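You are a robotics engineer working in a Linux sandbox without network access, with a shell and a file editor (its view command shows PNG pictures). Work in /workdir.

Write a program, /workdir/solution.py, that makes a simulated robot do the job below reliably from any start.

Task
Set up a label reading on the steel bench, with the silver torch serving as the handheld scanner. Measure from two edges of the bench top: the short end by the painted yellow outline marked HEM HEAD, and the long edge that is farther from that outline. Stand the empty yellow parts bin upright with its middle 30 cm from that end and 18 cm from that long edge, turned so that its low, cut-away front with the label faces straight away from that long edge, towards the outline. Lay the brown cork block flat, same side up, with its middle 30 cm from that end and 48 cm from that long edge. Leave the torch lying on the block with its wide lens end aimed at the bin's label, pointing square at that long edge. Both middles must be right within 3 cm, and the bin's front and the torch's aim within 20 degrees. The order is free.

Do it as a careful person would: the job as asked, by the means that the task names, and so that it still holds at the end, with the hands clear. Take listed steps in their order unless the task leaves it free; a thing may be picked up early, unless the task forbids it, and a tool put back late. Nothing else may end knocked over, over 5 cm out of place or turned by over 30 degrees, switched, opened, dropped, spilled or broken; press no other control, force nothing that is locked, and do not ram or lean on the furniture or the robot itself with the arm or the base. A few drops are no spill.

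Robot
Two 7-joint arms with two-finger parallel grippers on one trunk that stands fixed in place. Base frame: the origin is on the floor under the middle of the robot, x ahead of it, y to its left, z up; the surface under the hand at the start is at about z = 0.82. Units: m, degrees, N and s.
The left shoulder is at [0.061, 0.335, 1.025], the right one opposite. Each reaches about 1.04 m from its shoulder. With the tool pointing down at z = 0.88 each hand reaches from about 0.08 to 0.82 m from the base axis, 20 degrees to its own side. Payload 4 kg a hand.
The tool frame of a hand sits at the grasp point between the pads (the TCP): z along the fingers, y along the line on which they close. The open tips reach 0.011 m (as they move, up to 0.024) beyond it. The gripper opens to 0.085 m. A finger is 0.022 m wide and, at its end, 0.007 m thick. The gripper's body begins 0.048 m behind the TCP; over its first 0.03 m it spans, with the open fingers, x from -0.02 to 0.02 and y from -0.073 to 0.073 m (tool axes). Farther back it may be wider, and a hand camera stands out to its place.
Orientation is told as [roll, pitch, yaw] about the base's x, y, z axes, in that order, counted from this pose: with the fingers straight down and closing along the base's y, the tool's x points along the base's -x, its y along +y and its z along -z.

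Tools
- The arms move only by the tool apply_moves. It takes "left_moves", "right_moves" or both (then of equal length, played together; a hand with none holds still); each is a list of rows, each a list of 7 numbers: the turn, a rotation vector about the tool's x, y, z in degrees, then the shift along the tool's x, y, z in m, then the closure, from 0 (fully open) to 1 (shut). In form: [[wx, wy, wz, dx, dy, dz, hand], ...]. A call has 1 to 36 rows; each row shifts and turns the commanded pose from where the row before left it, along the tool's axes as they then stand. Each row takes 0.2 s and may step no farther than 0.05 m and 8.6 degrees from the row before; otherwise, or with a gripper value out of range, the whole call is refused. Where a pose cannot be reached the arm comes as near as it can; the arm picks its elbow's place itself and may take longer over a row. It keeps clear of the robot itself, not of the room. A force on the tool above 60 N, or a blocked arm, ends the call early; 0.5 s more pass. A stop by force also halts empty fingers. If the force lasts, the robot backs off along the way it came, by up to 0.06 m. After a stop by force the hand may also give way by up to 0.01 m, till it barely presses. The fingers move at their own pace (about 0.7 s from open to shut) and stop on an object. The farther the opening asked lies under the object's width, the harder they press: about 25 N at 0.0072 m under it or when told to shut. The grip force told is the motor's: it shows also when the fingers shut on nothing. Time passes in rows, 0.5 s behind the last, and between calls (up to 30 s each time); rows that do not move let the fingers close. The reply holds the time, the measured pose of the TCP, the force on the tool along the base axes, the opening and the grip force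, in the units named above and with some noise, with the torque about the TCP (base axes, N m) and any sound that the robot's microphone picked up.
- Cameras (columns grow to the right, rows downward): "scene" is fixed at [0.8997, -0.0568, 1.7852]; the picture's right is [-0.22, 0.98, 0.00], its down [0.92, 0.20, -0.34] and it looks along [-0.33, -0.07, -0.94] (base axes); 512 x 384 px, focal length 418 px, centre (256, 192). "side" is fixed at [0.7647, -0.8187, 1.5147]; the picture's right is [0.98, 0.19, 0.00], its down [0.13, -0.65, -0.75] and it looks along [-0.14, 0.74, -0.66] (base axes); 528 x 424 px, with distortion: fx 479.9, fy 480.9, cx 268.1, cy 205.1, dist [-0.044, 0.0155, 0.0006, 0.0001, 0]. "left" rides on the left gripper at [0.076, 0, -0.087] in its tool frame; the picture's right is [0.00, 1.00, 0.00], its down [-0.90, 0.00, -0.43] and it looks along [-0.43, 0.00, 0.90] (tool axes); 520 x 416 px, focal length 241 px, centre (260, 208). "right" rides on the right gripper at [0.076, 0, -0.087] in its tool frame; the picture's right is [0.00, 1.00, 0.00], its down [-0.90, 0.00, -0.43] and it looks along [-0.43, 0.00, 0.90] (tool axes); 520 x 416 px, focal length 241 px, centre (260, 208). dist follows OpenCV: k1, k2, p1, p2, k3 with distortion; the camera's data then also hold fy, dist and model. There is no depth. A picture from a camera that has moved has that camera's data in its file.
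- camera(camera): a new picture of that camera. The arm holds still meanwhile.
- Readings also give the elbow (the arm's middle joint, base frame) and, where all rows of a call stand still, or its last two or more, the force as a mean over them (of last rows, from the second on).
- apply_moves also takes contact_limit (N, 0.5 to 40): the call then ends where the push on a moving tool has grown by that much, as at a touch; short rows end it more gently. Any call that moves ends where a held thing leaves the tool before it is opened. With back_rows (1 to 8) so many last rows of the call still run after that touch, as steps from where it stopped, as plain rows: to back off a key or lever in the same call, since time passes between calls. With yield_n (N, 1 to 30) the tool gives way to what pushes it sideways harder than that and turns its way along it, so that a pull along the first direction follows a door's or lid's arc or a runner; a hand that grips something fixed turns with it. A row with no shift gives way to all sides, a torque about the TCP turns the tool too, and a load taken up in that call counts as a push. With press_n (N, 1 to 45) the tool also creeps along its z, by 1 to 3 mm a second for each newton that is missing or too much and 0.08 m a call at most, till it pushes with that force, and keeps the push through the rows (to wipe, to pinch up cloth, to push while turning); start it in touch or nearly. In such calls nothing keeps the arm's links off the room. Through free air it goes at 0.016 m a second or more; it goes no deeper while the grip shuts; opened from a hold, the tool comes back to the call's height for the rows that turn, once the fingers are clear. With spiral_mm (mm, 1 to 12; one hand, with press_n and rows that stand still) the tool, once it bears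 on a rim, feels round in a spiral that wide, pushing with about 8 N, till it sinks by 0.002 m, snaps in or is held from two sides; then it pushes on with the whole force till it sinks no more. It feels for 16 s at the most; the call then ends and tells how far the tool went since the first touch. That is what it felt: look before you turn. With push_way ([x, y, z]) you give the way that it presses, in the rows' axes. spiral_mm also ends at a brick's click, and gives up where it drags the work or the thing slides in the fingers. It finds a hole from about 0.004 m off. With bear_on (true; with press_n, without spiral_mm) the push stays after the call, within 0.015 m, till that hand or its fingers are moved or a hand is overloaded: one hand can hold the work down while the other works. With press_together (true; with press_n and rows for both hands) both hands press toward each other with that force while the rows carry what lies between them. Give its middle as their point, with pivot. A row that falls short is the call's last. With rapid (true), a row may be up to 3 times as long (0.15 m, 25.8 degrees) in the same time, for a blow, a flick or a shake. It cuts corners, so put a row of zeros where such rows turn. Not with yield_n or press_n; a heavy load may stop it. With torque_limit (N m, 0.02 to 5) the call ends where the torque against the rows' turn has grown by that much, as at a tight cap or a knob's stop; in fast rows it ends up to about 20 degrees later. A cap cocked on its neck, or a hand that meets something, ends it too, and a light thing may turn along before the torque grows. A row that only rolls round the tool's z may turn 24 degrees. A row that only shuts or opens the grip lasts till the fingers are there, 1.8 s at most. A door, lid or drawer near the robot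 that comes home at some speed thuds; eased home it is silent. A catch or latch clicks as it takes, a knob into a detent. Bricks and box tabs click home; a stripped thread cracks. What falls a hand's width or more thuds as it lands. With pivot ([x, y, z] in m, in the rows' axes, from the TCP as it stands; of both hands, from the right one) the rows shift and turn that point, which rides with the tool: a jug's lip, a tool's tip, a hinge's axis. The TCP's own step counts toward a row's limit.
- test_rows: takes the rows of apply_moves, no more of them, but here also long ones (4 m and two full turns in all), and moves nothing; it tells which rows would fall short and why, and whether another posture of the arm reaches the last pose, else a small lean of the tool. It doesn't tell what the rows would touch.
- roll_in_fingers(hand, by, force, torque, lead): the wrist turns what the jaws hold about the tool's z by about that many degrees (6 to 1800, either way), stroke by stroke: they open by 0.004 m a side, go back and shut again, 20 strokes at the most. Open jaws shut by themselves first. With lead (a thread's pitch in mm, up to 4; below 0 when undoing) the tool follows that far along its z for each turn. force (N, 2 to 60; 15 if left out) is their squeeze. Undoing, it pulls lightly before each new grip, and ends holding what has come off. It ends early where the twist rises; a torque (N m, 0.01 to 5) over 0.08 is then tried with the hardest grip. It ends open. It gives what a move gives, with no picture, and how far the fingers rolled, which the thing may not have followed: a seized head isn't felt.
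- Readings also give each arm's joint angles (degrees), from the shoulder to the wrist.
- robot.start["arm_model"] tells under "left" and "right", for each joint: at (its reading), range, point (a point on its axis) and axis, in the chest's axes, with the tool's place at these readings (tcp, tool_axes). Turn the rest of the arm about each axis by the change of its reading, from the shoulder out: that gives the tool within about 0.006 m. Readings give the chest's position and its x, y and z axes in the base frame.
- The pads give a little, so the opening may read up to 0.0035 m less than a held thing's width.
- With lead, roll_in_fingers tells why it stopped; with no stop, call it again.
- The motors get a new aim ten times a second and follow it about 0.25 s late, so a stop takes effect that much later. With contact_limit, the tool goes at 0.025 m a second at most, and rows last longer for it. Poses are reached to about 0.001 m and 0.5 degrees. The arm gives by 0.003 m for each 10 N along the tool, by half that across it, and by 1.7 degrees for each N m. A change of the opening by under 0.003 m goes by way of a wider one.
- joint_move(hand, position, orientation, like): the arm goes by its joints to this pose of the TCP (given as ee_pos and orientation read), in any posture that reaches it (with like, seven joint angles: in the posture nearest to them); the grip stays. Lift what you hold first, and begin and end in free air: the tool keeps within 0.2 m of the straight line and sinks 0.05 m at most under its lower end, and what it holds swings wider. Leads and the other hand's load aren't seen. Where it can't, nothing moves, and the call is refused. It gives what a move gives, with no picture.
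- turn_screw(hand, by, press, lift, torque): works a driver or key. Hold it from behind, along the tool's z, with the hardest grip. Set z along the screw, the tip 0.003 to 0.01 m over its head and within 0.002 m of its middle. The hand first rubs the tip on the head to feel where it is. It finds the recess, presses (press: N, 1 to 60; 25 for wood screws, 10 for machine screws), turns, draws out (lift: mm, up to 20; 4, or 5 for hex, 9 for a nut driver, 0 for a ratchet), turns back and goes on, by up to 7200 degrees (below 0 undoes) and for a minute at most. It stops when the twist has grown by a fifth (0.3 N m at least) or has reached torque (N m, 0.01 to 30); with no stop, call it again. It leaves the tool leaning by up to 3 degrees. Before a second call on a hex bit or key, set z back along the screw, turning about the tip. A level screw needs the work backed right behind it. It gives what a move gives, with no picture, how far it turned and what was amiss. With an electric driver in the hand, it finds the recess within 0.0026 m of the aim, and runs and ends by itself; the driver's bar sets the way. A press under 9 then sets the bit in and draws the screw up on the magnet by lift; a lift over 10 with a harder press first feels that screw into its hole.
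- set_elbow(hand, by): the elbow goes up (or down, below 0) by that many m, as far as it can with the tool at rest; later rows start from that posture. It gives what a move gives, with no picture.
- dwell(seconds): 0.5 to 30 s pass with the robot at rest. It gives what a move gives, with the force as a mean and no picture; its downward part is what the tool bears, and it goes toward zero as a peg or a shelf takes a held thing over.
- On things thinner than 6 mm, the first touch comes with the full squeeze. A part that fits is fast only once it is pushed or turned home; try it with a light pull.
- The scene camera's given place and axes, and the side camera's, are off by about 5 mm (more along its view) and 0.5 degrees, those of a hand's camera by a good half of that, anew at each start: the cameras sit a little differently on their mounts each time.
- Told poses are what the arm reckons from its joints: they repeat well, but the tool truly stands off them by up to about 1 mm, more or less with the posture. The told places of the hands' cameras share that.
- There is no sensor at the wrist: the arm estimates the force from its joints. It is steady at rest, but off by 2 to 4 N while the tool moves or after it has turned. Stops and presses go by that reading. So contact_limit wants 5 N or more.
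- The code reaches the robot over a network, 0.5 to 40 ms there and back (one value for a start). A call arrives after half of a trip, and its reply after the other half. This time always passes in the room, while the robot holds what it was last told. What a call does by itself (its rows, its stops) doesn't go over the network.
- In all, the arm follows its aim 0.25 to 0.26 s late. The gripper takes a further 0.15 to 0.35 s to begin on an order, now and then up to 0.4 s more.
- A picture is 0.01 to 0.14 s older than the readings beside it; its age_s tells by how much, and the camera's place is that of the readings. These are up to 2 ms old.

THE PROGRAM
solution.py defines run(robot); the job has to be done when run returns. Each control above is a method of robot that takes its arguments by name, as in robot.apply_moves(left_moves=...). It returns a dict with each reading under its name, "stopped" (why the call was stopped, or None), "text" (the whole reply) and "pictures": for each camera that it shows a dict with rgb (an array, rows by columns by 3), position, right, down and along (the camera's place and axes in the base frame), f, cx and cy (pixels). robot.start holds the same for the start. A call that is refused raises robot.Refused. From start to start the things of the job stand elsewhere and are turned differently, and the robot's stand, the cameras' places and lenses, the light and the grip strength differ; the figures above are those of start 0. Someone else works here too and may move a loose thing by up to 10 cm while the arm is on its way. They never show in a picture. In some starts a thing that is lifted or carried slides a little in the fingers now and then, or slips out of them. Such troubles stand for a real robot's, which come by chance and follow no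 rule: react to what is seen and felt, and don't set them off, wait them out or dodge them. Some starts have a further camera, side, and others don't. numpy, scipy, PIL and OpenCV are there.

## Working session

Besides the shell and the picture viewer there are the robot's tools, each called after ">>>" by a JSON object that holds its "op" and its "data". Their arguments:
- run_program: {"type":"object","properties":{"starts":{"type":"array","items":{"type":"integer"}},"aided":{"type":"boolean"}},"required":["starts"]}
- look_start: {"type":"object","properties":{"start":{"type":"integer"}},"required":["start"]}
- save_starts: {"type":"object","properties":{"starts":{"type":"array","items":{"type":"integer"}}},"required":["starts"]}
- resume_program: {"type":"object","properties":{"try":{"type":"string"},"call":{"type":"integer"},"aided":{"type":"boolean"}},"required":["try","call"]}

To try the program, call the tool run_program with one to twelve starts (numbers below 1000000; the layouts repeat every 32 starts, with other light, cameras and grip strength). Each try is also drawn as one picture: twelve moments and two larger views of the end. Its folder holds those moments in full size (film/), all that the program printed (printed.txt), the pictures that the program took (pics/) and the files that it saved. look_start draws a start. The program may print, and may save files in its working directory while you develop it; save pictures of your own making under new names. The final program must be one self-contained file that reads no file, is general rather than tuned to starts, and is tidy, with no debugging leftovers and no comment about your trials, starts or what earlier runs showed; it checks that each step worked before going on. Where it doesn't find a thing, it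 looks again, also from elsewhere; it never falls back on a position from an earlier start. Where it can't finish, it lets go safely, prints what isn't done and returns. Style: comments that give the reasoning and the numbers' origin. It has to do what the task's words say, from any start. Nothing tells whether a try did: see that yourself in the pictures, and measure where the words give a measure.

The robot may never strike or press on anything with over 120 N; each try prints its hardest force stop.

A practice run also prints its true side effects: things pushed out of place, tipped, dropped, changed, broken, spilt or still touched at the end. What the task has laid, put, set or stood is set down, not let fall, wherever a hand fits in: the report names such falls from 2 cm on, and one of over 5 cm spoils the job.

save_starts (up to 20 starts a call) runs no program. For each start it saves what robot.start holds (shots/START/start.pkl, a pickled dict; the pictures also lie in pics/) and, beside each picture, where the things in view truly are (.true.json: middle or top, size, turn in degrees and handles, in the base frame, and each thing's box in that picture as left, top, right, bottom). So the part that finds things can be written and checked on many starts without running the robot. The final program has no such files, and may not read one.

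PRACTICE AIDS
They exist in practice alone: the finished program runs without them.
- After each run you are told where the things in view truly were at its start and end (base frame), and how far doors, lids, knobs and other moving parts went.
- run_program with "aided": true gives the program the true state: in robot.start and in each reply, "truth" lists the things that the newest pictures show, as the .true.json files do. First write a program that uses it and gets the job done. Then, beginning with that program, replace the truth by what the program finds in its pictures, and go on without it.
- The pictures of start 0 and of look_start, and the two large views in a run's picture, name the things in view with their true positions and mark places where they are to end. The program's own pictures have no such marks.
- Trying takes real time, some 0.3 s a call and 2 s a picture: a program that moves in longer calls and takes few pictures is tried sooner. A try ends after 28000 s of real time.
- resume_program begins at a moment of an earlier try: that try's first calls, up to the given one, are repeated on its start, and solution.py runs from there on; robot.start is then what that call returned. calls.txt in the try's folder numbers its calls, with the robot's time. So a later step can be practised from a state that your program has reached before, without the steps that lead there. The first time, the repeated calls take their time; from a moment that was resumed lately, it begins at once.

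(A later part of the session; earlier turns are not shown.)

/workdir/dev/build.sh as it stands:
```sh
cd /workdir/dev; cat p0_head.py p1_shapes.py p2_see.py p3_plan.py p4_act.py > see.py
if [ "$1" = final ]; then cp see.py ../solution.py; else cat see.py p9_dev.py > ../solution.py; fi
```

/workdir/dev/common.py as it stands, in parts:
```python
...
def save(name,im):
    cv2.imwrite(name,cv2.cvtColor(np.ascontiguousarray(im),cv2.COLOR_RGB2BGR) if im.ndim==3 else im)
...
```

```bash
cd /workdir/dev; sh build.sh final; cp p[0-4]*.py bak/; cp ../solution.py bak/final_v2.py; awk 'length>100' ../solution.py; sed -n '/def _classify/,/def sideways_error/p' ../solution.py | sed -n '8,16p;28,46p'
```

```text
        logs = np.log(cv2.GaussianBlur(rgb, (0, 0), 0.8) + 4)
        tones = np.dstack([logs[..., 0] - logs[..., 1], logs[..., 1] - logs[..., 2], logs[..., 1]])
        bench, scale = self._bench_pixels(tones)
        red, yellow, light = cv2.split(tones - np.median(tones[bench], axis=0))
        # In glare, red is the first channel to clip; in a dim camera from about 210 on. There it
        # is taken to be no less than cork would have with that much yellow.
        glare = logs > np.log(210)
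        red = np.where(glare[..., 0], np.maximum(red, np.clip(0.6 * yellow, 0, 0.23)), red)

        # The torch is as grey as the bench, but full of sharp glints, which soft shadows lack.
        # Its pixels lie among fine detail, near a glint, and away from what is coloured or black.
        detail = np.abs(light - cv2.GaussianBlur(light, (0, 0), 1.5))
        sharp = detail > max(0.025, 6 * np.median(detail[bench]))       # well over the grain
        self.bare = grey & (light > -0.25) & ~sharp
        coloured = morph(self.yellow | self.cork | (red > 0.25), cv2.MORPH_OPEN, 0.003 * scale)
        black = morph(self.dark, cv2.MORPH_OPEN, 0.008 * scale)         # wider than its switch
        other = morph(coloured | black, cv2.MORPH_DILATE, 3) | ~self.clear
        edges = morph(other, cv2.MORPH_DILATE, 1) | self.dark
        busy = morph(sharp & ~edges, cv2.MORPH_CLOSE, 0.013 * scale)
        glints = morph(busy & ~other & ((light > 0.18) | glare[..., 1]), cv2.MORPH_OPEN, 1)
        near_glint = ndimage.distance_transform_edt(~glints) < 0.04 * scale
        # Where it lies on the block, it is simply what fills the gap between two strips of cork.
        bridged = morph(morph(self.cork, cv2.MORPH_OPEN, 1), cv2.MORPH_CLOSE, 0.03 * scale)
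        # Filling in also covers narrow strips of bench beside it, which are told by being dull.
        dull = morph(grey & ~sharp & (light < 0.1), cv2.MORPH_OPEN, max(3, 0.004 * scale))
        self.metal = near_glint & ~dull & (morph(busy, cv2.MORPH_ERODE, 1) & ~other
                                           | bridged & ~self.cork & ~self.yellow)
```

>>> {"op": "run_program", "data": {"starts": [3222,3223,3224,3225,3226,3227,3228,3229,3230,3231,3245,3238]}}

```text
start 3222: the program ran to its end; ended at 140 s after 82 calls; force stops 0; side effects: none; picture: runs/023_start3222/film.png
truly, at the start (base frame, m): parts bin middle [0.671, 0.065, 0.882], turned 50.0 degrees; sanding block middle [0.782, -0.152, 0.835], turned -90.0 degrees; torch middle [0.53, -0.237, 0.842], turned 108.0 degrees; cross screwdriver middle [0.483, -0.45, 0.835], turned -90.0 degrees; 58 mm bevelled hem roller middle [0.66, -0.38, 0.845], turned -90.0 degrees; 50 mm bevelled hem roller middle [0.66, -0.453, 0.845], turned -90.0 degrees
truly, at the end (base frame, m): parts bin middle [0.484, 0.001, 0.882], turned 89.0 degrees; sanding block middle [0.787, -0.005, 0.835], turned 178.0 degrees; torch middle [0.797, -0.005, 0.871], turned 179.0 degrees; cross screwdriver middle [0.483, -0.45, 0.835], turned -90.0 degrees; 50 mm flat hem roller middle [0.66, -0.527, 0.845], turned -90.0 degrees; 50 mm bevelled hem roller middle [0.66, -0.453, 0.845], turned -90.0 degrees; locating pin middle [0.66, -0.709, 0.868], turned -90.0 degrees; roller rack middle [0.66, -0.49, 0.843], turned -90.0 degrees; 58 mm bevelled hem roller middle [0.66, -0.38, 0.845], turned -90.0 degrees; pin block middle [0.66, -0.765, 0.837], turned -90.0 degrees
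The bin, the block and the torch are in place.

start 3223: the program ran to its end; ended at 142 s after 85 calls; force stops 0; side effects: none; picture: runs/023_start3223/film.png
truly, at the start (base frame, m): parts bin middle [0.621, 0.185, 0.882], turned 50.0 degrees; sanding block middle [0.683, -0.205, 0.835], turned -90.0 degrees; torch middle [0.456, -0.149, 0.842], turned 132.0 degrees; cross screwdriver middle [0.492, -0.45, 0.835], turned -90.0 degrees; 58 mm bevelled hem roller middle [0.66, -0.38, 0.845], turned -90.0 degrees
truly, at the end (base frame, m): parts bin middle [0.472, -0.002, 0.882], turned 90.0 degrees; sanding block middle [0.776, -0.002, 0.835], turned -180.0 degrees; torch middle [0.787, -0.005, 0.871], turned 180.0 degrees; cross screwdriver middle [0.492, -0.45, 0.835], turned -90.0 degrees; 50 mm flat hem roller middle [0.66, -0.527, 0.845], turned -90.0 degrees; 50 mm bevelled hem roller middle [0.66, -0.453, 0.845], turned -90.0 degrees; locating pin middle [0.66, -0.709, 0.868], turned -90.0 degrees; roller rack middle [0.66, -0.49, 0.843], turned -90.0 degrees; locating pin middle [0.66, -0.746, 0.868], turned -90.0 degrees; 58 mm bevelled hem roller middle [0.66, -0.38, 0.845], turned -90.0 degrees; locating pin middle [0.66, -0.784, 0.868], turned -90.0 degrees; pin block middle [0.66, -0.765, 0.837], turned -90.0 degrees
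The bin, the block and the torch are in place.

start 3224: the program ran to its end; ended at 150 s after 90 calls; force stops 0; side effects: none; picture: runs/023_start3224/film.png
truly, at the start (base frame, m): parts bin middle [0.563, 0.122, 0.882], turned 50.0 degrees; sanding block middle [0.648, -0.238, 0.835], turned -90.0 degrees; torch middle [0.375, -0.278, 0.842], turned -140.0 degrees; 58 mm bevelled hem roller middle [0.61, -0.38, 0.845], turned -90.0 degrees; 50 mm bevelled hem roller middle [0.61, -0.453, 0.845], turned -90.0 degrees; cross screwdriver middle [0.35, -0.527, 0.835], turned -90.0 degrees; roller rack middle [0.61, -0.49, 0.843], turned -90.0 degrees; 50 mm flat hem roller middle [0.61, -0.527, 0.845], turned -90.0 degrees
truly, at the end (base frame, m): parts bin middle [0.436, -0.002, 0.882], turned 90.0 degrees; sanding block middle [0.736, -0.001, 0.835], turned 0.0 degrees; torch middle [0.741, -0.002, 0.87], turned 177.0 degrees; cross screwdriver middle [0.35, -0.527, 0.835], turned -90.0 degrees; 50 mm flat hem roller middle [0.61, -0.527, 0.845], turned -90.0 degrees; 50 mm bevelled hem roller middle [0.61, -0.453, 0.845], turned -90.0 degrees; locating pin middle [0.61, -0.709, 0.868], turned -90.0 degrees; roller rack middle [0.61, -0.49, 0.843], turned -90.0 degrees; locating pin middle [0.61, -0.746, 0.868], turned -90.0 degrees; 58 mm bevelled hem roller middle [0.61, -0.38, 0.845], turned -90.0 degrees; locating pin middle [0.61, -0.784, 0.868], turned -90.0 degrees; pin block middle [0.61, -0.765, 0.837], turned -90.0 degrees; locating pin middle [0.554, -0.825, 0.826], turned -176.0 degrees
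Looking again: the fingers do not hold the torch as they should.
The bin, the block and the torch are in place.

start 3225: the program ran to its end; ended at 183 s after 111 calls; force stops 0; side effects: none; picture: runs/023_start3225/film.png
truly, at the start (base frame, m): parts bin middle [0.639, 0.124, 0.882], turned 50.0 degrees; sanding block middle [0.608, -0.145, 0.835], turned -90.0 degrees; torch middle [0.445, -0.263, 0.842], turned 12.0 degrees; 58 mm bevelled hem roller middle [0.66, -0.38, 0.845], turned -90.0 degrees; cross screwdriver middle [0.4, -0.513, 0.835], turned -90.0 degrees; 50 mm bevelled hem roller middle [0.66, -0.453, 0.845], turned -90.0 degrees
truly, at the end (base frame, m): parts bin middle [0.485, 0.004, 0.882], turned 90.0 degrees; sanding block middle [0.791, 0.002, 0.835], turned 180.0 degrees; torch middle [0.8, 0.001, 0.871], turned 180.0 degrees; cross screwdriver middle [0.4, -0.513, 0.835], turned -90.0 degrees; 50 mm flat hem roller middle [0.66, -0.527, 0.845], turned -90.0 degrees; 50 mm bevelled hem roller middle [0.66, -0.453, 0.845], turned -90.0 degrees; locating pin middle [0.66, -0.709, 0.868], turned -90.0 degrees; roller rack middle [0.66, -0.49, 0.843], turned -90.0 degrees; locating pin middle [0.66, -0.746, 0.868], turned -90.0 degrees; 58 mm bevelled hem roller middle [0.66, -0.38, 0.845], turned -90.0 degrees; locating pin middle [0.66, -0.784, 0.868], turned -90.0 degrees; pin block middle [0.66, -0.765, 0.837], turned -90.0 degrees
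The bin, the block and the torch are in place.

start 3226: the program ran to its end; ended at 214 s after 130 calls; force stops 0; side effects: none; picture: runs/023_start3226/film.png
truly, at the start (base frame, m): parts bin middle [0.694, 0.129, 0.882], turned 50.0 degrees; sanding block middle [0.776, -0.251, 0.835], turned -90.0 degrees; torch middle [0.544, -0.136, 0.842], turned -149.0 degrees; cross screwdriver middle [0.495, -0.5, 0.835], turned -90.0 degrees
truly, at the end (base frame, m): parts bin middle [0.532, -0.054, 0.882], turned 90.0 degrees; sanding block middle [0.837, -0.055, 0.835], turned 180.0 degrees; torch middle [0.85, -0.058, 0.871], turned 179.0 degrees; cross screwdriver middle [0.495, -0.5, 0.835], turned -90.0 degrees; 50 mm flat hem roller middle [0.71, -0.577, 0.845], turned -90.0 degrees; 50 mm bevelled hem roller middle [0.71, -0.503, 0.845], turned -90.0 degrees; roller rack middle [0.71, -0.54, 0.843], turned -90.0 degrees; 58 mm bevelled hem roller middle [0.71, -0.43, 0.845], turned -90.0 degrees; locating pin middle [0.71, -0.759, 0.868], turned -90.0 degrees
The bin, the block and the torch are in place.

start 3227: the program ran to its end; ended at 263 s after 158 calls; force stops 0; side effects: none; picture: runs/023_start3227/film.png
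truly, at the start (base frame, m): parts bin middle [0.708, 0.097, 0.882], turned 50.0 degrees; sanding block middle [0.654, -0.172, 0.835], turned -90.0 degrees; torch middle [0.533, -0.125, 0.842], turned -136.0 degrees; cross screwdriver middle [0.4, -0.377, 0.835], turned -90.0 degrees; 58 mm bevelled hem roller middle [0.66, -0.38, 0.845], turned -90.0 degrees; 50 mm bevelled hem roller middle [0.66, -0.453, 0.845], turned -90.0 degrees; roller rack middle [0.66, -0.49, 0.843], turned -90.0 degrees; 50 mm flat hem roller middle [0.66, -0.527, 0.845], turned -90.0 degrees
truly, at the end (base frame, m): parts bin middle [0.476, -0.006, 0.882], turned 90.0 degrees; sanding block middle [0.771, -0.008, 0.835], turned -180.0 degrees; torch middle [0.78, -0.007, 0.869], turned -176.0 degrees; 50 mm flat hem roller middle [0.66, -0.527, 0.845], turned -90.0 degrees; cross screwdriver middle [0.4, -0.377, 0.835], turned -90.0 degrees; 50 mm bevelled hem roller middle [0.66, -0.453, 0.845], turned -90.0 degrees; locating pin middle [0.66, -0.709, 0.868], turned -90.0 degrees; roller rack middle [0.66, -0.49, 0.843], turned -90.0 degrees; 58 mm bevelled hem roller middle [0.66, -0.38, 0.845], turned -90.0 degrees; pin block middle [0.66, -0.765, 0.837], turned -90.0 degrees
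Looking again: the right hand was stopped: stopped in row 11 (right hand): the held thing left the tool; the commanded pose is now the measured one.
Looking again: the right hand was stopped: stopped in row 13 (right hand): the force on the tool changed by as much as was asked; the commanded pose now lies on the row's line, as far along as the tool got.
Looking again: the fingers do not hold the torch as they should.
Looking again: the fingers do not hold the torch as they should.
The bin, the block and the torch are in place.

start 3228: the program ran to its end; ended at 119 s after 66 calls; force stops 0; side effects: none; picture: runs/023_start3228/film.png
truly, at the start (base frame, m): parts bin middle [0.684, 0.045, 0.882], turned 50.0 degrees; sanding block middle [0.715, -0.176, 0.835], turned -90.0 degrees; torch middle [0.586, -0.323, 0.842], turned -96.0 degrees; cross screwdriver middle [0.45, -0.588, 0.835], turned -90.0 degrees; 58 mm bevelled hem roller middle [0.71, -0.43, 0.845], turned -90.0 degrees; 50 mm bevelled hem roller middle [0.71, -0.503, 0.845], turned -90.0 degrees
truly, at the end (base frame, m): parts bin middle [0.529, -0.054, 0.882], turned 90.0 degrees; sanding block middle [0.836, -0.056, 0.835], turned 179.0 degrees; torch middle [0.84, -0.056, 0.871], turned 179.0 degrees; cross screwdriver middle [0.45, -0.588, 0.835], turned -90.0 degrees; 50 mm flat hem roller middle [0.71, -0.577, 0.845], turned -90.0 degrees; 50 mm bevelled hem roller middle [0.71, -0.503, 0.845], turned -90.0 degrees; roller rack middle [0.71, -0.54, 0.843], turned -90.0 degrees; 58 mm bevelled hem roller middle [0.71, -0.43, 0.845], turned -90.0 degrees; locating pin middle [0.71, -0.759, 0.868], turned -90.0 degrees
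The bin, the block and the torch are in place.

start 3229: the program ran to its end; ended at 278 s after 161 calls; force stops 0; side effects: none; picture: runs/023_start3229/film.png
truly, at the start (base frame, m): parts bin middle [0.741, 0.083, 0.882], turned 50.0 degrees; sanding block middle [0.864, -0.242, 0.835], turned -90.0 degrees; torch middle [0.613, -0.151, 0.842], turned -3.0 degrees; 58 mm bevelled hem roller middle [0.71, -0.38, 0.845], turned -90.0 degrees; cross screwdriver middle [0.45, -0.52, 0.835], turned -90.0 degrees; 50 mm bevelled hem roller middle [0.71, -0.453, 0.845], turned -90.0 degrees; roller rack middle [0.71, -0.49, 0.843], turned -90.0 degrees; 50 mm flat hem roller middle [0.71, -0.527, 0.845], turned -90.0 degrees
truly, at the end (base frame, m): parts bin middle [0.531, -0.002, 0.882], turned 90.0 degrees; sanding block middle [0.832, -0.004, 0.835], turned 180.0 degrees; torch middle [0.842, -0.002, 0.871], turned -179.0 degrees; cross screwdriver middle [0.45, -0.52, 0.835], turned -90.0 degrees; 50 mm flat hem roller middle [0.71, -0.527, 0.845], turned -90.0 degrees; 50 mm bevelled hem roller middle [0.71, -0.453, 0.845], turned -90.0 degrees; locating pin middle [0.71, -0.709, 0.868], turned -90.0 degrees; roller rack middle [0.71, -0.49, 0.843], turned -90.0 degrees; 58 mm bevelled hem roller middle [0.71, -0.38, 0.845], turned -90.0 degrees
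Looking again: the right hand fell short.
Looking again: the left hand was stopped: stopped in row 5 (left hand): the held thing left the tool; the commanded pose is now the measured one.
The bin, the block and the torch are in place.

start 3230: the program ran to its end; ended at 196 s after 119 calls; force stops 0; side effects: none; picture: runs/023_start3230/film.png
truly, at the start (base frame, m): parts bin middle [0.659, 0.044, 0.882], turned 50.0 degrees; sanding block middle [0.68, -0.189, 0.835], turned -90.0 degrees; torch middle [0.489, -0.244, 0.842], turned 80.0 degrees; cross screwdriver middle [0.4, -0.495, 0.835], turned -90.0 degrees; 58 mm bevelled hem roller middle [0.66, -0.38, 0.845], turned -90.0 degrees; 50 mm bevelled hem roller middle [0.66, -0.453, 0.845], turned -90.0 degrees
truly, at the end (base frame, m): parts bin middle [0.484, 0.001, 0.882], turned 90.0 degrees; sanding block middle [0.787, -0.002, 0.835], turned 179.0 degrees; torch middle [0.8, 0.001, 0.871], turned -180.0 degrees; cross screwdriver middle [0.4, -0.495, 0.835], turned -90.0 degrees; 50 mm flat hem roller middle [0.66, -0.527, 0.845], turned -90.0 degrees; 50 mm bevelled hem roller middle [0.66, -0.453, 0.845], turned -90.0 degrees; locating pin middle [0.66, -0.709, 0.868], turned -90.0 degrees; roller rack middle [0.66, -0.49, 0.843], turned -90.0 degrees; 58 mm bevelled hem roller middle [0.66, -0.38, 0.845], turned -90.0 degrees; pin block middle [0.66, -0.765, 0.837], turned -90.0 degrees
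Looking again: the fingers do not hold the torch as they should.
Looking again: the right hand was stopped: stopped in row 16 (right hand): the held thing left the tool; the commanded pose is now the measured one.
The bin, the block and the torch are in place.

start 3231: the program ran to its end; ended at 160 s after 88 calls; force stops 0; side effects: none; picture: runs/023_start3231/film.png
truly, at the start (base frame, m): parts bin middle [0.656, 0.21, 0.882], turned 50.0 degrees; sanding block middle [0.599, -0.201, 0.835], turned -90.0 degrees; torch middle [0.459, -0.199, 0.842], turned -15.0 degrees; cross screwdriver middle [0.434, -0.4, 0.835], turned -90.0 degrees; 58 mm bevelled hem roller middle [0.61, -0.33, 0.845], turned -90.0 degrees; 50 mm bevelled hem roller middle [0.61, -0.403, 0.845], turned -90.0 degrees; roller rack middle [0.61, -0.44, 0.843], turned -90.0 degrees; 50 mm flat hem roller middle [0.61, -0.477, 0.845], turned -90.0 degrees
truly, at the end (base frame, m): parts bin middle [0.432, 0.05, 0.882], turned 90.0 degrees; sanding block middle [0.736, 0.048, 0.835], turned 0.0 degrees; torch middle [0.742, 0.048, 0.871], turned 179.0 degrees; locating pin middle [0.61, -0.659, 0.868], turned -90.0 degrees; 50 mm flat hem roller middle [0.61, -0.477, 0.845], turned -90.0 degrees; locating pin middle [0.61, -0.696, 0.868], turned -90.0 degrees; cross screwdriver middle [0.434, -0.4, 0.835], turned -90.0 degrees; locating pin middle [0.61, -0.734, 0.868], turned -90.0 degrees; 50 mm bevelled hem roller middle [0.61, -0.403, 0.845], turned -90.0 degrees; roller rack middle [0.61, -0.44, 0.843], turned -90.0 degrees; pin block middle [0.61, -0.715, 0.837], turned -90.0 degrees; 58 mm bevelled hem roller middle [0.61, -0.33, 0.845],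 turned -90.0 degrees; locating pin middle [0.554, -0.775, 0.826], turned -176.0 degrees
The bin, the block and the torch are in place.

start 3245: the program ran to its end; ended at 189 s after 122 calls; force stops 0; side effects: none; picture: runs/023_start3245/film.png
truly, at the start (base frame, m): parts bin middle [0.734, 0.081, 0.882], turned 50.0 degrees; sanding block middle [0.814, -0.308, 0.835], turned -90.0 degrees; torch middle [0.535, -0.226, 0.842], turned 76.0 degrees; cross screwdriver middle [0.45, -0.569, 0.835], turned -90.0 degrees; 58 mm bevelled hem roller middle [0.71, -0.43, 0.845], turned -90.0 degrees; 50 mm bevelled hem roller middle [0.71, -0.503, 0.845], turned -90.0 degrees; roller rack middle [0.71, -0.54, 0.843], turned -90.0 degrees; 50 mm flat hem roller middle [0.71, -0.577, 0.845], turned -90.0 degrees
truly, at the end (base frame, m): parts bin middle [0.528, -0.055, 0.882], turned 90.0 degrees; sanding block middle [0.825, -0.056, 0.835], turned 0.0 degrees; torch middle [0.832, -0.058, 0.871], turned 180.0 degrees; cross screwdriver middle [0.45, -0.569, 0.835], turned -90.0 degrees; 50 mm flat hem roller middle [0.71, -0.577, 0.845], turned -90.0 degrees; 50 mm bevelled hem roller middle [0.71, -0.503, 0.845], turned -90.0 degrees; roller rack middle [0.71, -0.54, 0.843], turned -90.0 degrees; 58 mm bevelled hem roller middle [0.71, -0.43, 0.845], turned -90.0 degrees; locating pin middle [0.71, -0.759, 0.868], turned -90.0 degrees
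The bin, the block and the torch are in place.

start 3238: the program ran to its end; ended at 221 s after 130 calls; force stops 0; side effects: none; picture: runs/023_start3238/film.png
truly, at the start (base frame, m): parts bin middle [0.789, 0.083, 0.882], turned 50.0 degrees; sanding block middle [0.818, -0.302, 0.835], turned -90.0 degrees; torch middle [0.668, -0.314, 0.842], turned 20.0 degrees; cross screwdriver middle [0.518, -0.5, 0.835], turned -90.0 degrees
truly, at the end (base frame, m): parts bin middle [0.533, -0.052, 0.882], turned 90.0 degrees; sanding block middle [0.83, -0.054, 0.835], turned -1.0 degrees; torch middle [0.839, -0.053, 0.871], turned 180.0 degrees; cross screwdriver middle [0.518, -0.5, 0.835], turned -90.0 degrees; 50 mm flat hem roller middle [0.71, -0.577, 0.845], turned -90.0 degrees; 50 mm bevelled hem roller middle [0.71, -0.503, 0.845], turned -90.0 degrees; roller rack middle [0.71, -0.54, 0.843], turned -90.0 degrees; 58 mm bevelled hem roller middle [0.71, -0.43, 0.845], turned -90.0 degrees; locating pin middle [0.71, -0.759, 0.868], turned -90.0 degrees
The bin, the block and the torch are in place.
```

```bash
cd /workdir; cmp solution.py dev/bak/final_v2.py && echo same; wc solution.py; ls runs | tail -15; cat runs/023_start3227/printed.txt; echo ----; cat runs/023_start3229/printed.txt
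```

```text
same
 1412  8056 67337 solution.py
022_start5033
022_start5039
022_start5051
023_start3222
023_start3223
023_start3224
023_start3225
023_start3226
023_start3227
023_start3228
023_start3229
023_start3230
023_start3231
023_start3238
023_start3245
Looking again: the right hand was stopped: stopped in row 11 (right hand): the held thing left the tool; the commanded pose is now the measured one.
Looking again: the right hand was stopped: stopped in row 13 (right hand): the force on the tool changed by as much as was asked; the commanded pose now lies on the row's line, as far along as the tool got.
Looking again: the fingers do not hold the torch as they should.
Looking again: the fingers do not hold the torch as they should.
The bin, the block and the torch are in place.
----
Looking again: the right hand fell short.
Looking again: the left hand was stopped: stopped in row 5 (left hand): the held thing left the tool; the commanded pose is now the measured one.
The bin, the block and the torch are in place.
```

```bash
cd /workdir; cut -c1-260 runs/023_start3227/calls.txt | head -150; ls runs/023_start3227 runs/023_start3227/pics | head -100
```

```text
1 10.1 s joint_move
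2 20.5 s joint_move
3 20.5 s camera
4 20.6 s camera
5 20.6 s camera
6 20.7 s camera
7 27.4 s apply_moves
8 27.4 s camera
9 28.6 s apply_moves
10 29.9 s apply_moves
11 29.9 s camera
12 33.2 s apply_moves
13 34.5 s apply_moves
14 35.4 s apply_moves
15 38.0 s apply_moves
16 39.5 s apply_moves
17 41.2 s apply_moves
18 42.3 s apply_moves
19 46.0 s apply_moves
20 46.0 s camera
21 46.0 s camera
22 46.1 s camera
23 46.1 s camera
24 50.3 s apply_moves
25 50.3 s camera
26 54.3 s apply_moves
27 58.7 s apply_moves
28 58.7 s camera
29 60.1 s apply_moves
30 61.2 s apply_moves
31 61.2 s camera
32 64.5 s apply_moves
33 66.2 s apply_moves
34 67.3 s apply_moves
35 70.2 s apply_moves
36 70.9 s apply_moves
37 72.0 s apply_moves
38 73.8 s apply_moves
39 75.5 s apply_moves
40 76.9 s apply_moves
41 76.9 s camera
42 80.5 s apply_moves
43 80.5 s camera
44 80.6 s camera
45 80.7 s camera
46 80.7 s camera
47 86.9 s apply_moves
48 86.9 s camera
49 88.5 s apply_moves
50 88.5 s camera
51 91.8 s apply_moves
52 93.8 s apply_moves
53 99.3 s apply_moves
54 99.3 s camera
55 99.3 s camera
56 99.4 s camera
57 99.5 s camera
58 103.4 s apply_moves
59 103.4 s camera
60 107.0 s apply_moves
61 113.1 s apply_moves
62 113.1 s camera
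63 114.8 s apply_moves
64 114.8 s camera
65 118.1 s apply_moves
66 119.9 s apply_moves
67 120.8 s apply_moves
68 124.6 s apply_moves
69 124.6 s camera
70 125.4 s apply_moves
71 128.9 s apply_moves
72 130.0 s apply_moves
73 132.1 s apply_moves
74 132.1 s camera
75 136.7 s apply_moves
76 136.7 s camera
77 136.8 s camera
78 136.9 s camera
79 136.9 s camera
80 142.7 s apply_moves
81 142.7 s camera
82 144.2 s apply_moves
83 145.5 s apply_moves
84 145.5 s camera
85 148.8 s apply_moves
86 150.6 s apply_moves
87 152.3 s apply_moves
88 153.6 s apply_moves
89 154.3 s apply_moves
90 158.1 s apply_moves
91 159.2 s apply_moves
92 161.1 s apply_moves
93 162.4 s apply_moves
94 162.4 s camera
95 165.6 s apply_moves
96 165.6 s camera
97 165.7 s camera
98 165.7 s camera
99 165.8 s camera
100 171.8 s apply_moves
101 171.8 s camera
102 174.0 s apply_moves
103 175.5 s apply_moves
104 175.5 s camera
105 179.0 s apply_moves
106 180.3 s apply_moves
107 181.8 s apply_moves
108 182.8 s apply_moves
109 184.3 s apply_moves
110 186.2 s apply_moves
111 187.5 s apply_moves
112 192.6 s apply_moves
113 192.6 s camera
114 192.7 s camera
115 192.7 s camera
116 192.9 s camera
117 197.0 s apply_moves
118 197.0 s camera
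119 200.8 s apply_moves
120 205.1 s apply_moves
121 205.1 s camera
122 207.3 s apply_moves
123 209.0 s apply_moves
124 209.0 s camera
125 212.7 s apply_moves
126 214.6 s apply_moves
127 216.1 s apply_moves
128 217.6 s apply_moves
129 219.4 s apply_moves
130 220.6 s apply_moves
131 223.7 s apply_moves
132 223.7 s camera
133 223.7 s camera
134 223.8 s camera
135 223.9 s camera
136 227.9 s apply_moves
137 227.9 s camera
138 231.7 s apply_moves
139 236.3 s apply_moves
140 236.3 s camera
141 238.3 s apply_moves
142 239.9 s apply_moves
143 239.9 s camera
144 243.3 s apply_moves
145 244.6 s apply_moves
146 246.1 s apply_moves
147 250.4 s apply_moves
148 251.1 s apply_moves
149 254.7 s apply_moves
150 256.0 s apply_moves
runs/023_start3227:
calls.txt
film
film.png
pics
printed.txt
solution.py

runs/023_start3227/pics:
000_left.json
000_left.png
000_right.json
000_right.png
000_scene.json
000_scene.png
000_side.json
000_side.png
005_scene.json
005_scene.png
006_side.json
006_side.png
007_left.json
007_left.png
008_right.json
008_right.png
011_right.json
011_right.png
014_right.json
014_right.png
026_scene.json
026_scene.png
027_side.json
027_side.png
028_left.json
028_left.png
029_right.json
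029_right.png
031_right.json
031_right.png
035_left.json
035_left.png
039_left.json
039_left.png
051_left.json
051_left.png
054_scene.json
054_scene.png
055_side.json
055_side.png
056_left.json
056_left.png
057_right.json
057_right.png
060_right.json
060_right.png
062_right.json
062_right.png
068_scene.json
068_scene.png
069_side.json
069_side.png
070_left.json
070_left.png
071_right.json
071_right.png
073_right.json
073_right.png
078_right.json
078_right.png
080_right.json
080_right.png
086_right.json
086_right.png
092_right.json
092_right.png
095_scene.json
095_scene.png
096_side.json
096_side.png
097_left.json
097_left.png
098_right.json
098_right.png
100_right.json
100_right.png
104_right.json
104_right.png
116_right.json
116_right.png
118_scene.json
118_scene.png
119_side.json
119_side.png
120_left.json
120_left.png
121_right.json
121_right.png
123_left.json
123_left.png
127_left.json
```

View /workdir/runs/023_start3227/film.png

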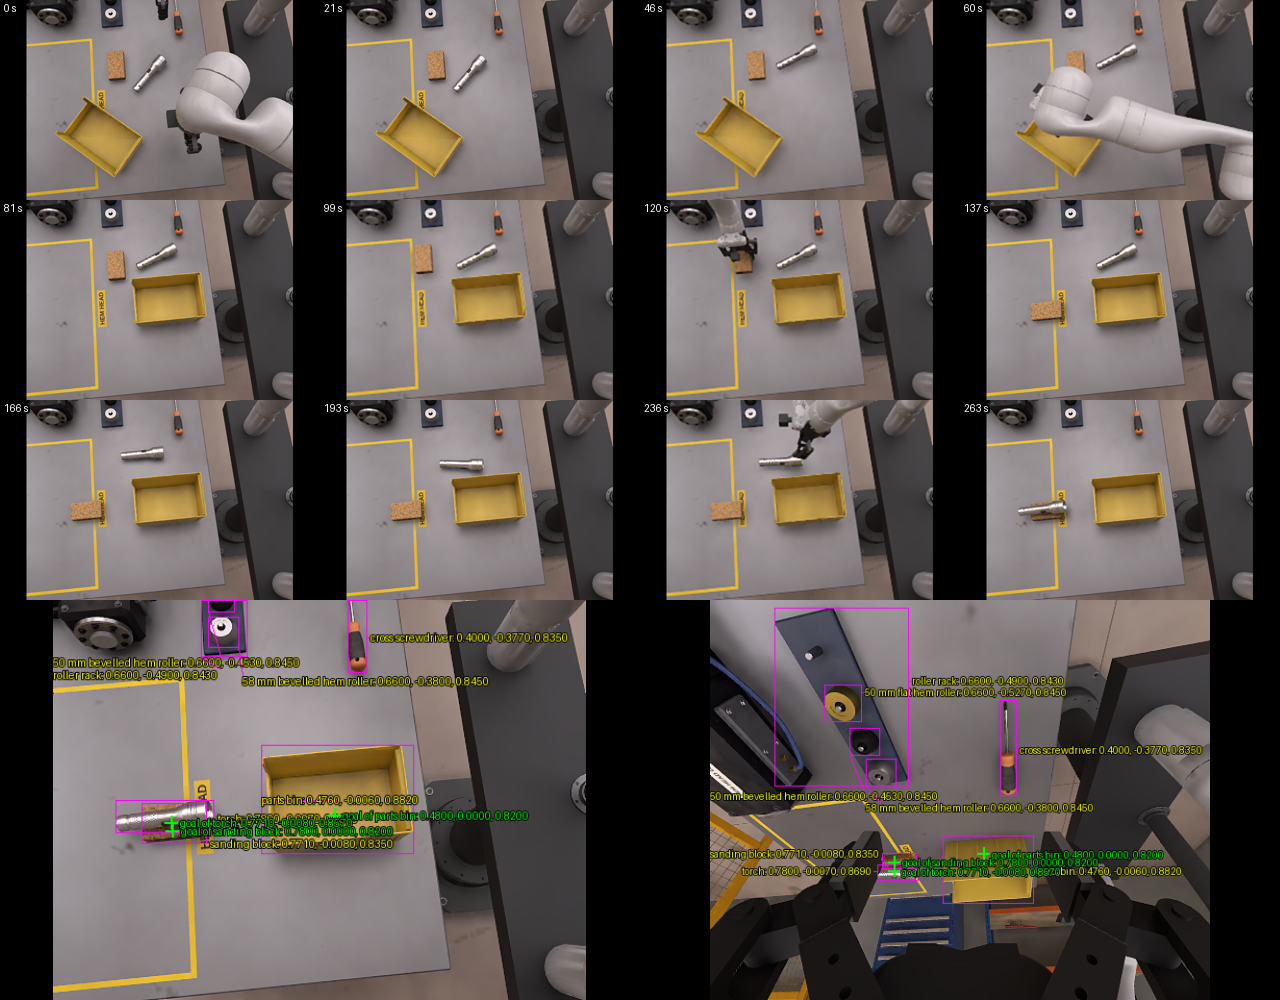

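```bash
cd /workdir/runs/023_start3227; wc -l calls.txt; python3 -c "
from PIL import Image
n=['054_scene','060_right','062_right','068_scene','069_side','071_right']
W=Image.new('RGB',(528*3,424*2))
for i,k in enumerate(n):
    W.paste(Image.open('pics/'+k+'.png'),(528*(i%3),424*(i//3)))
W.save('/tmp/m.png')"
```

```text
158 calls.txt
```

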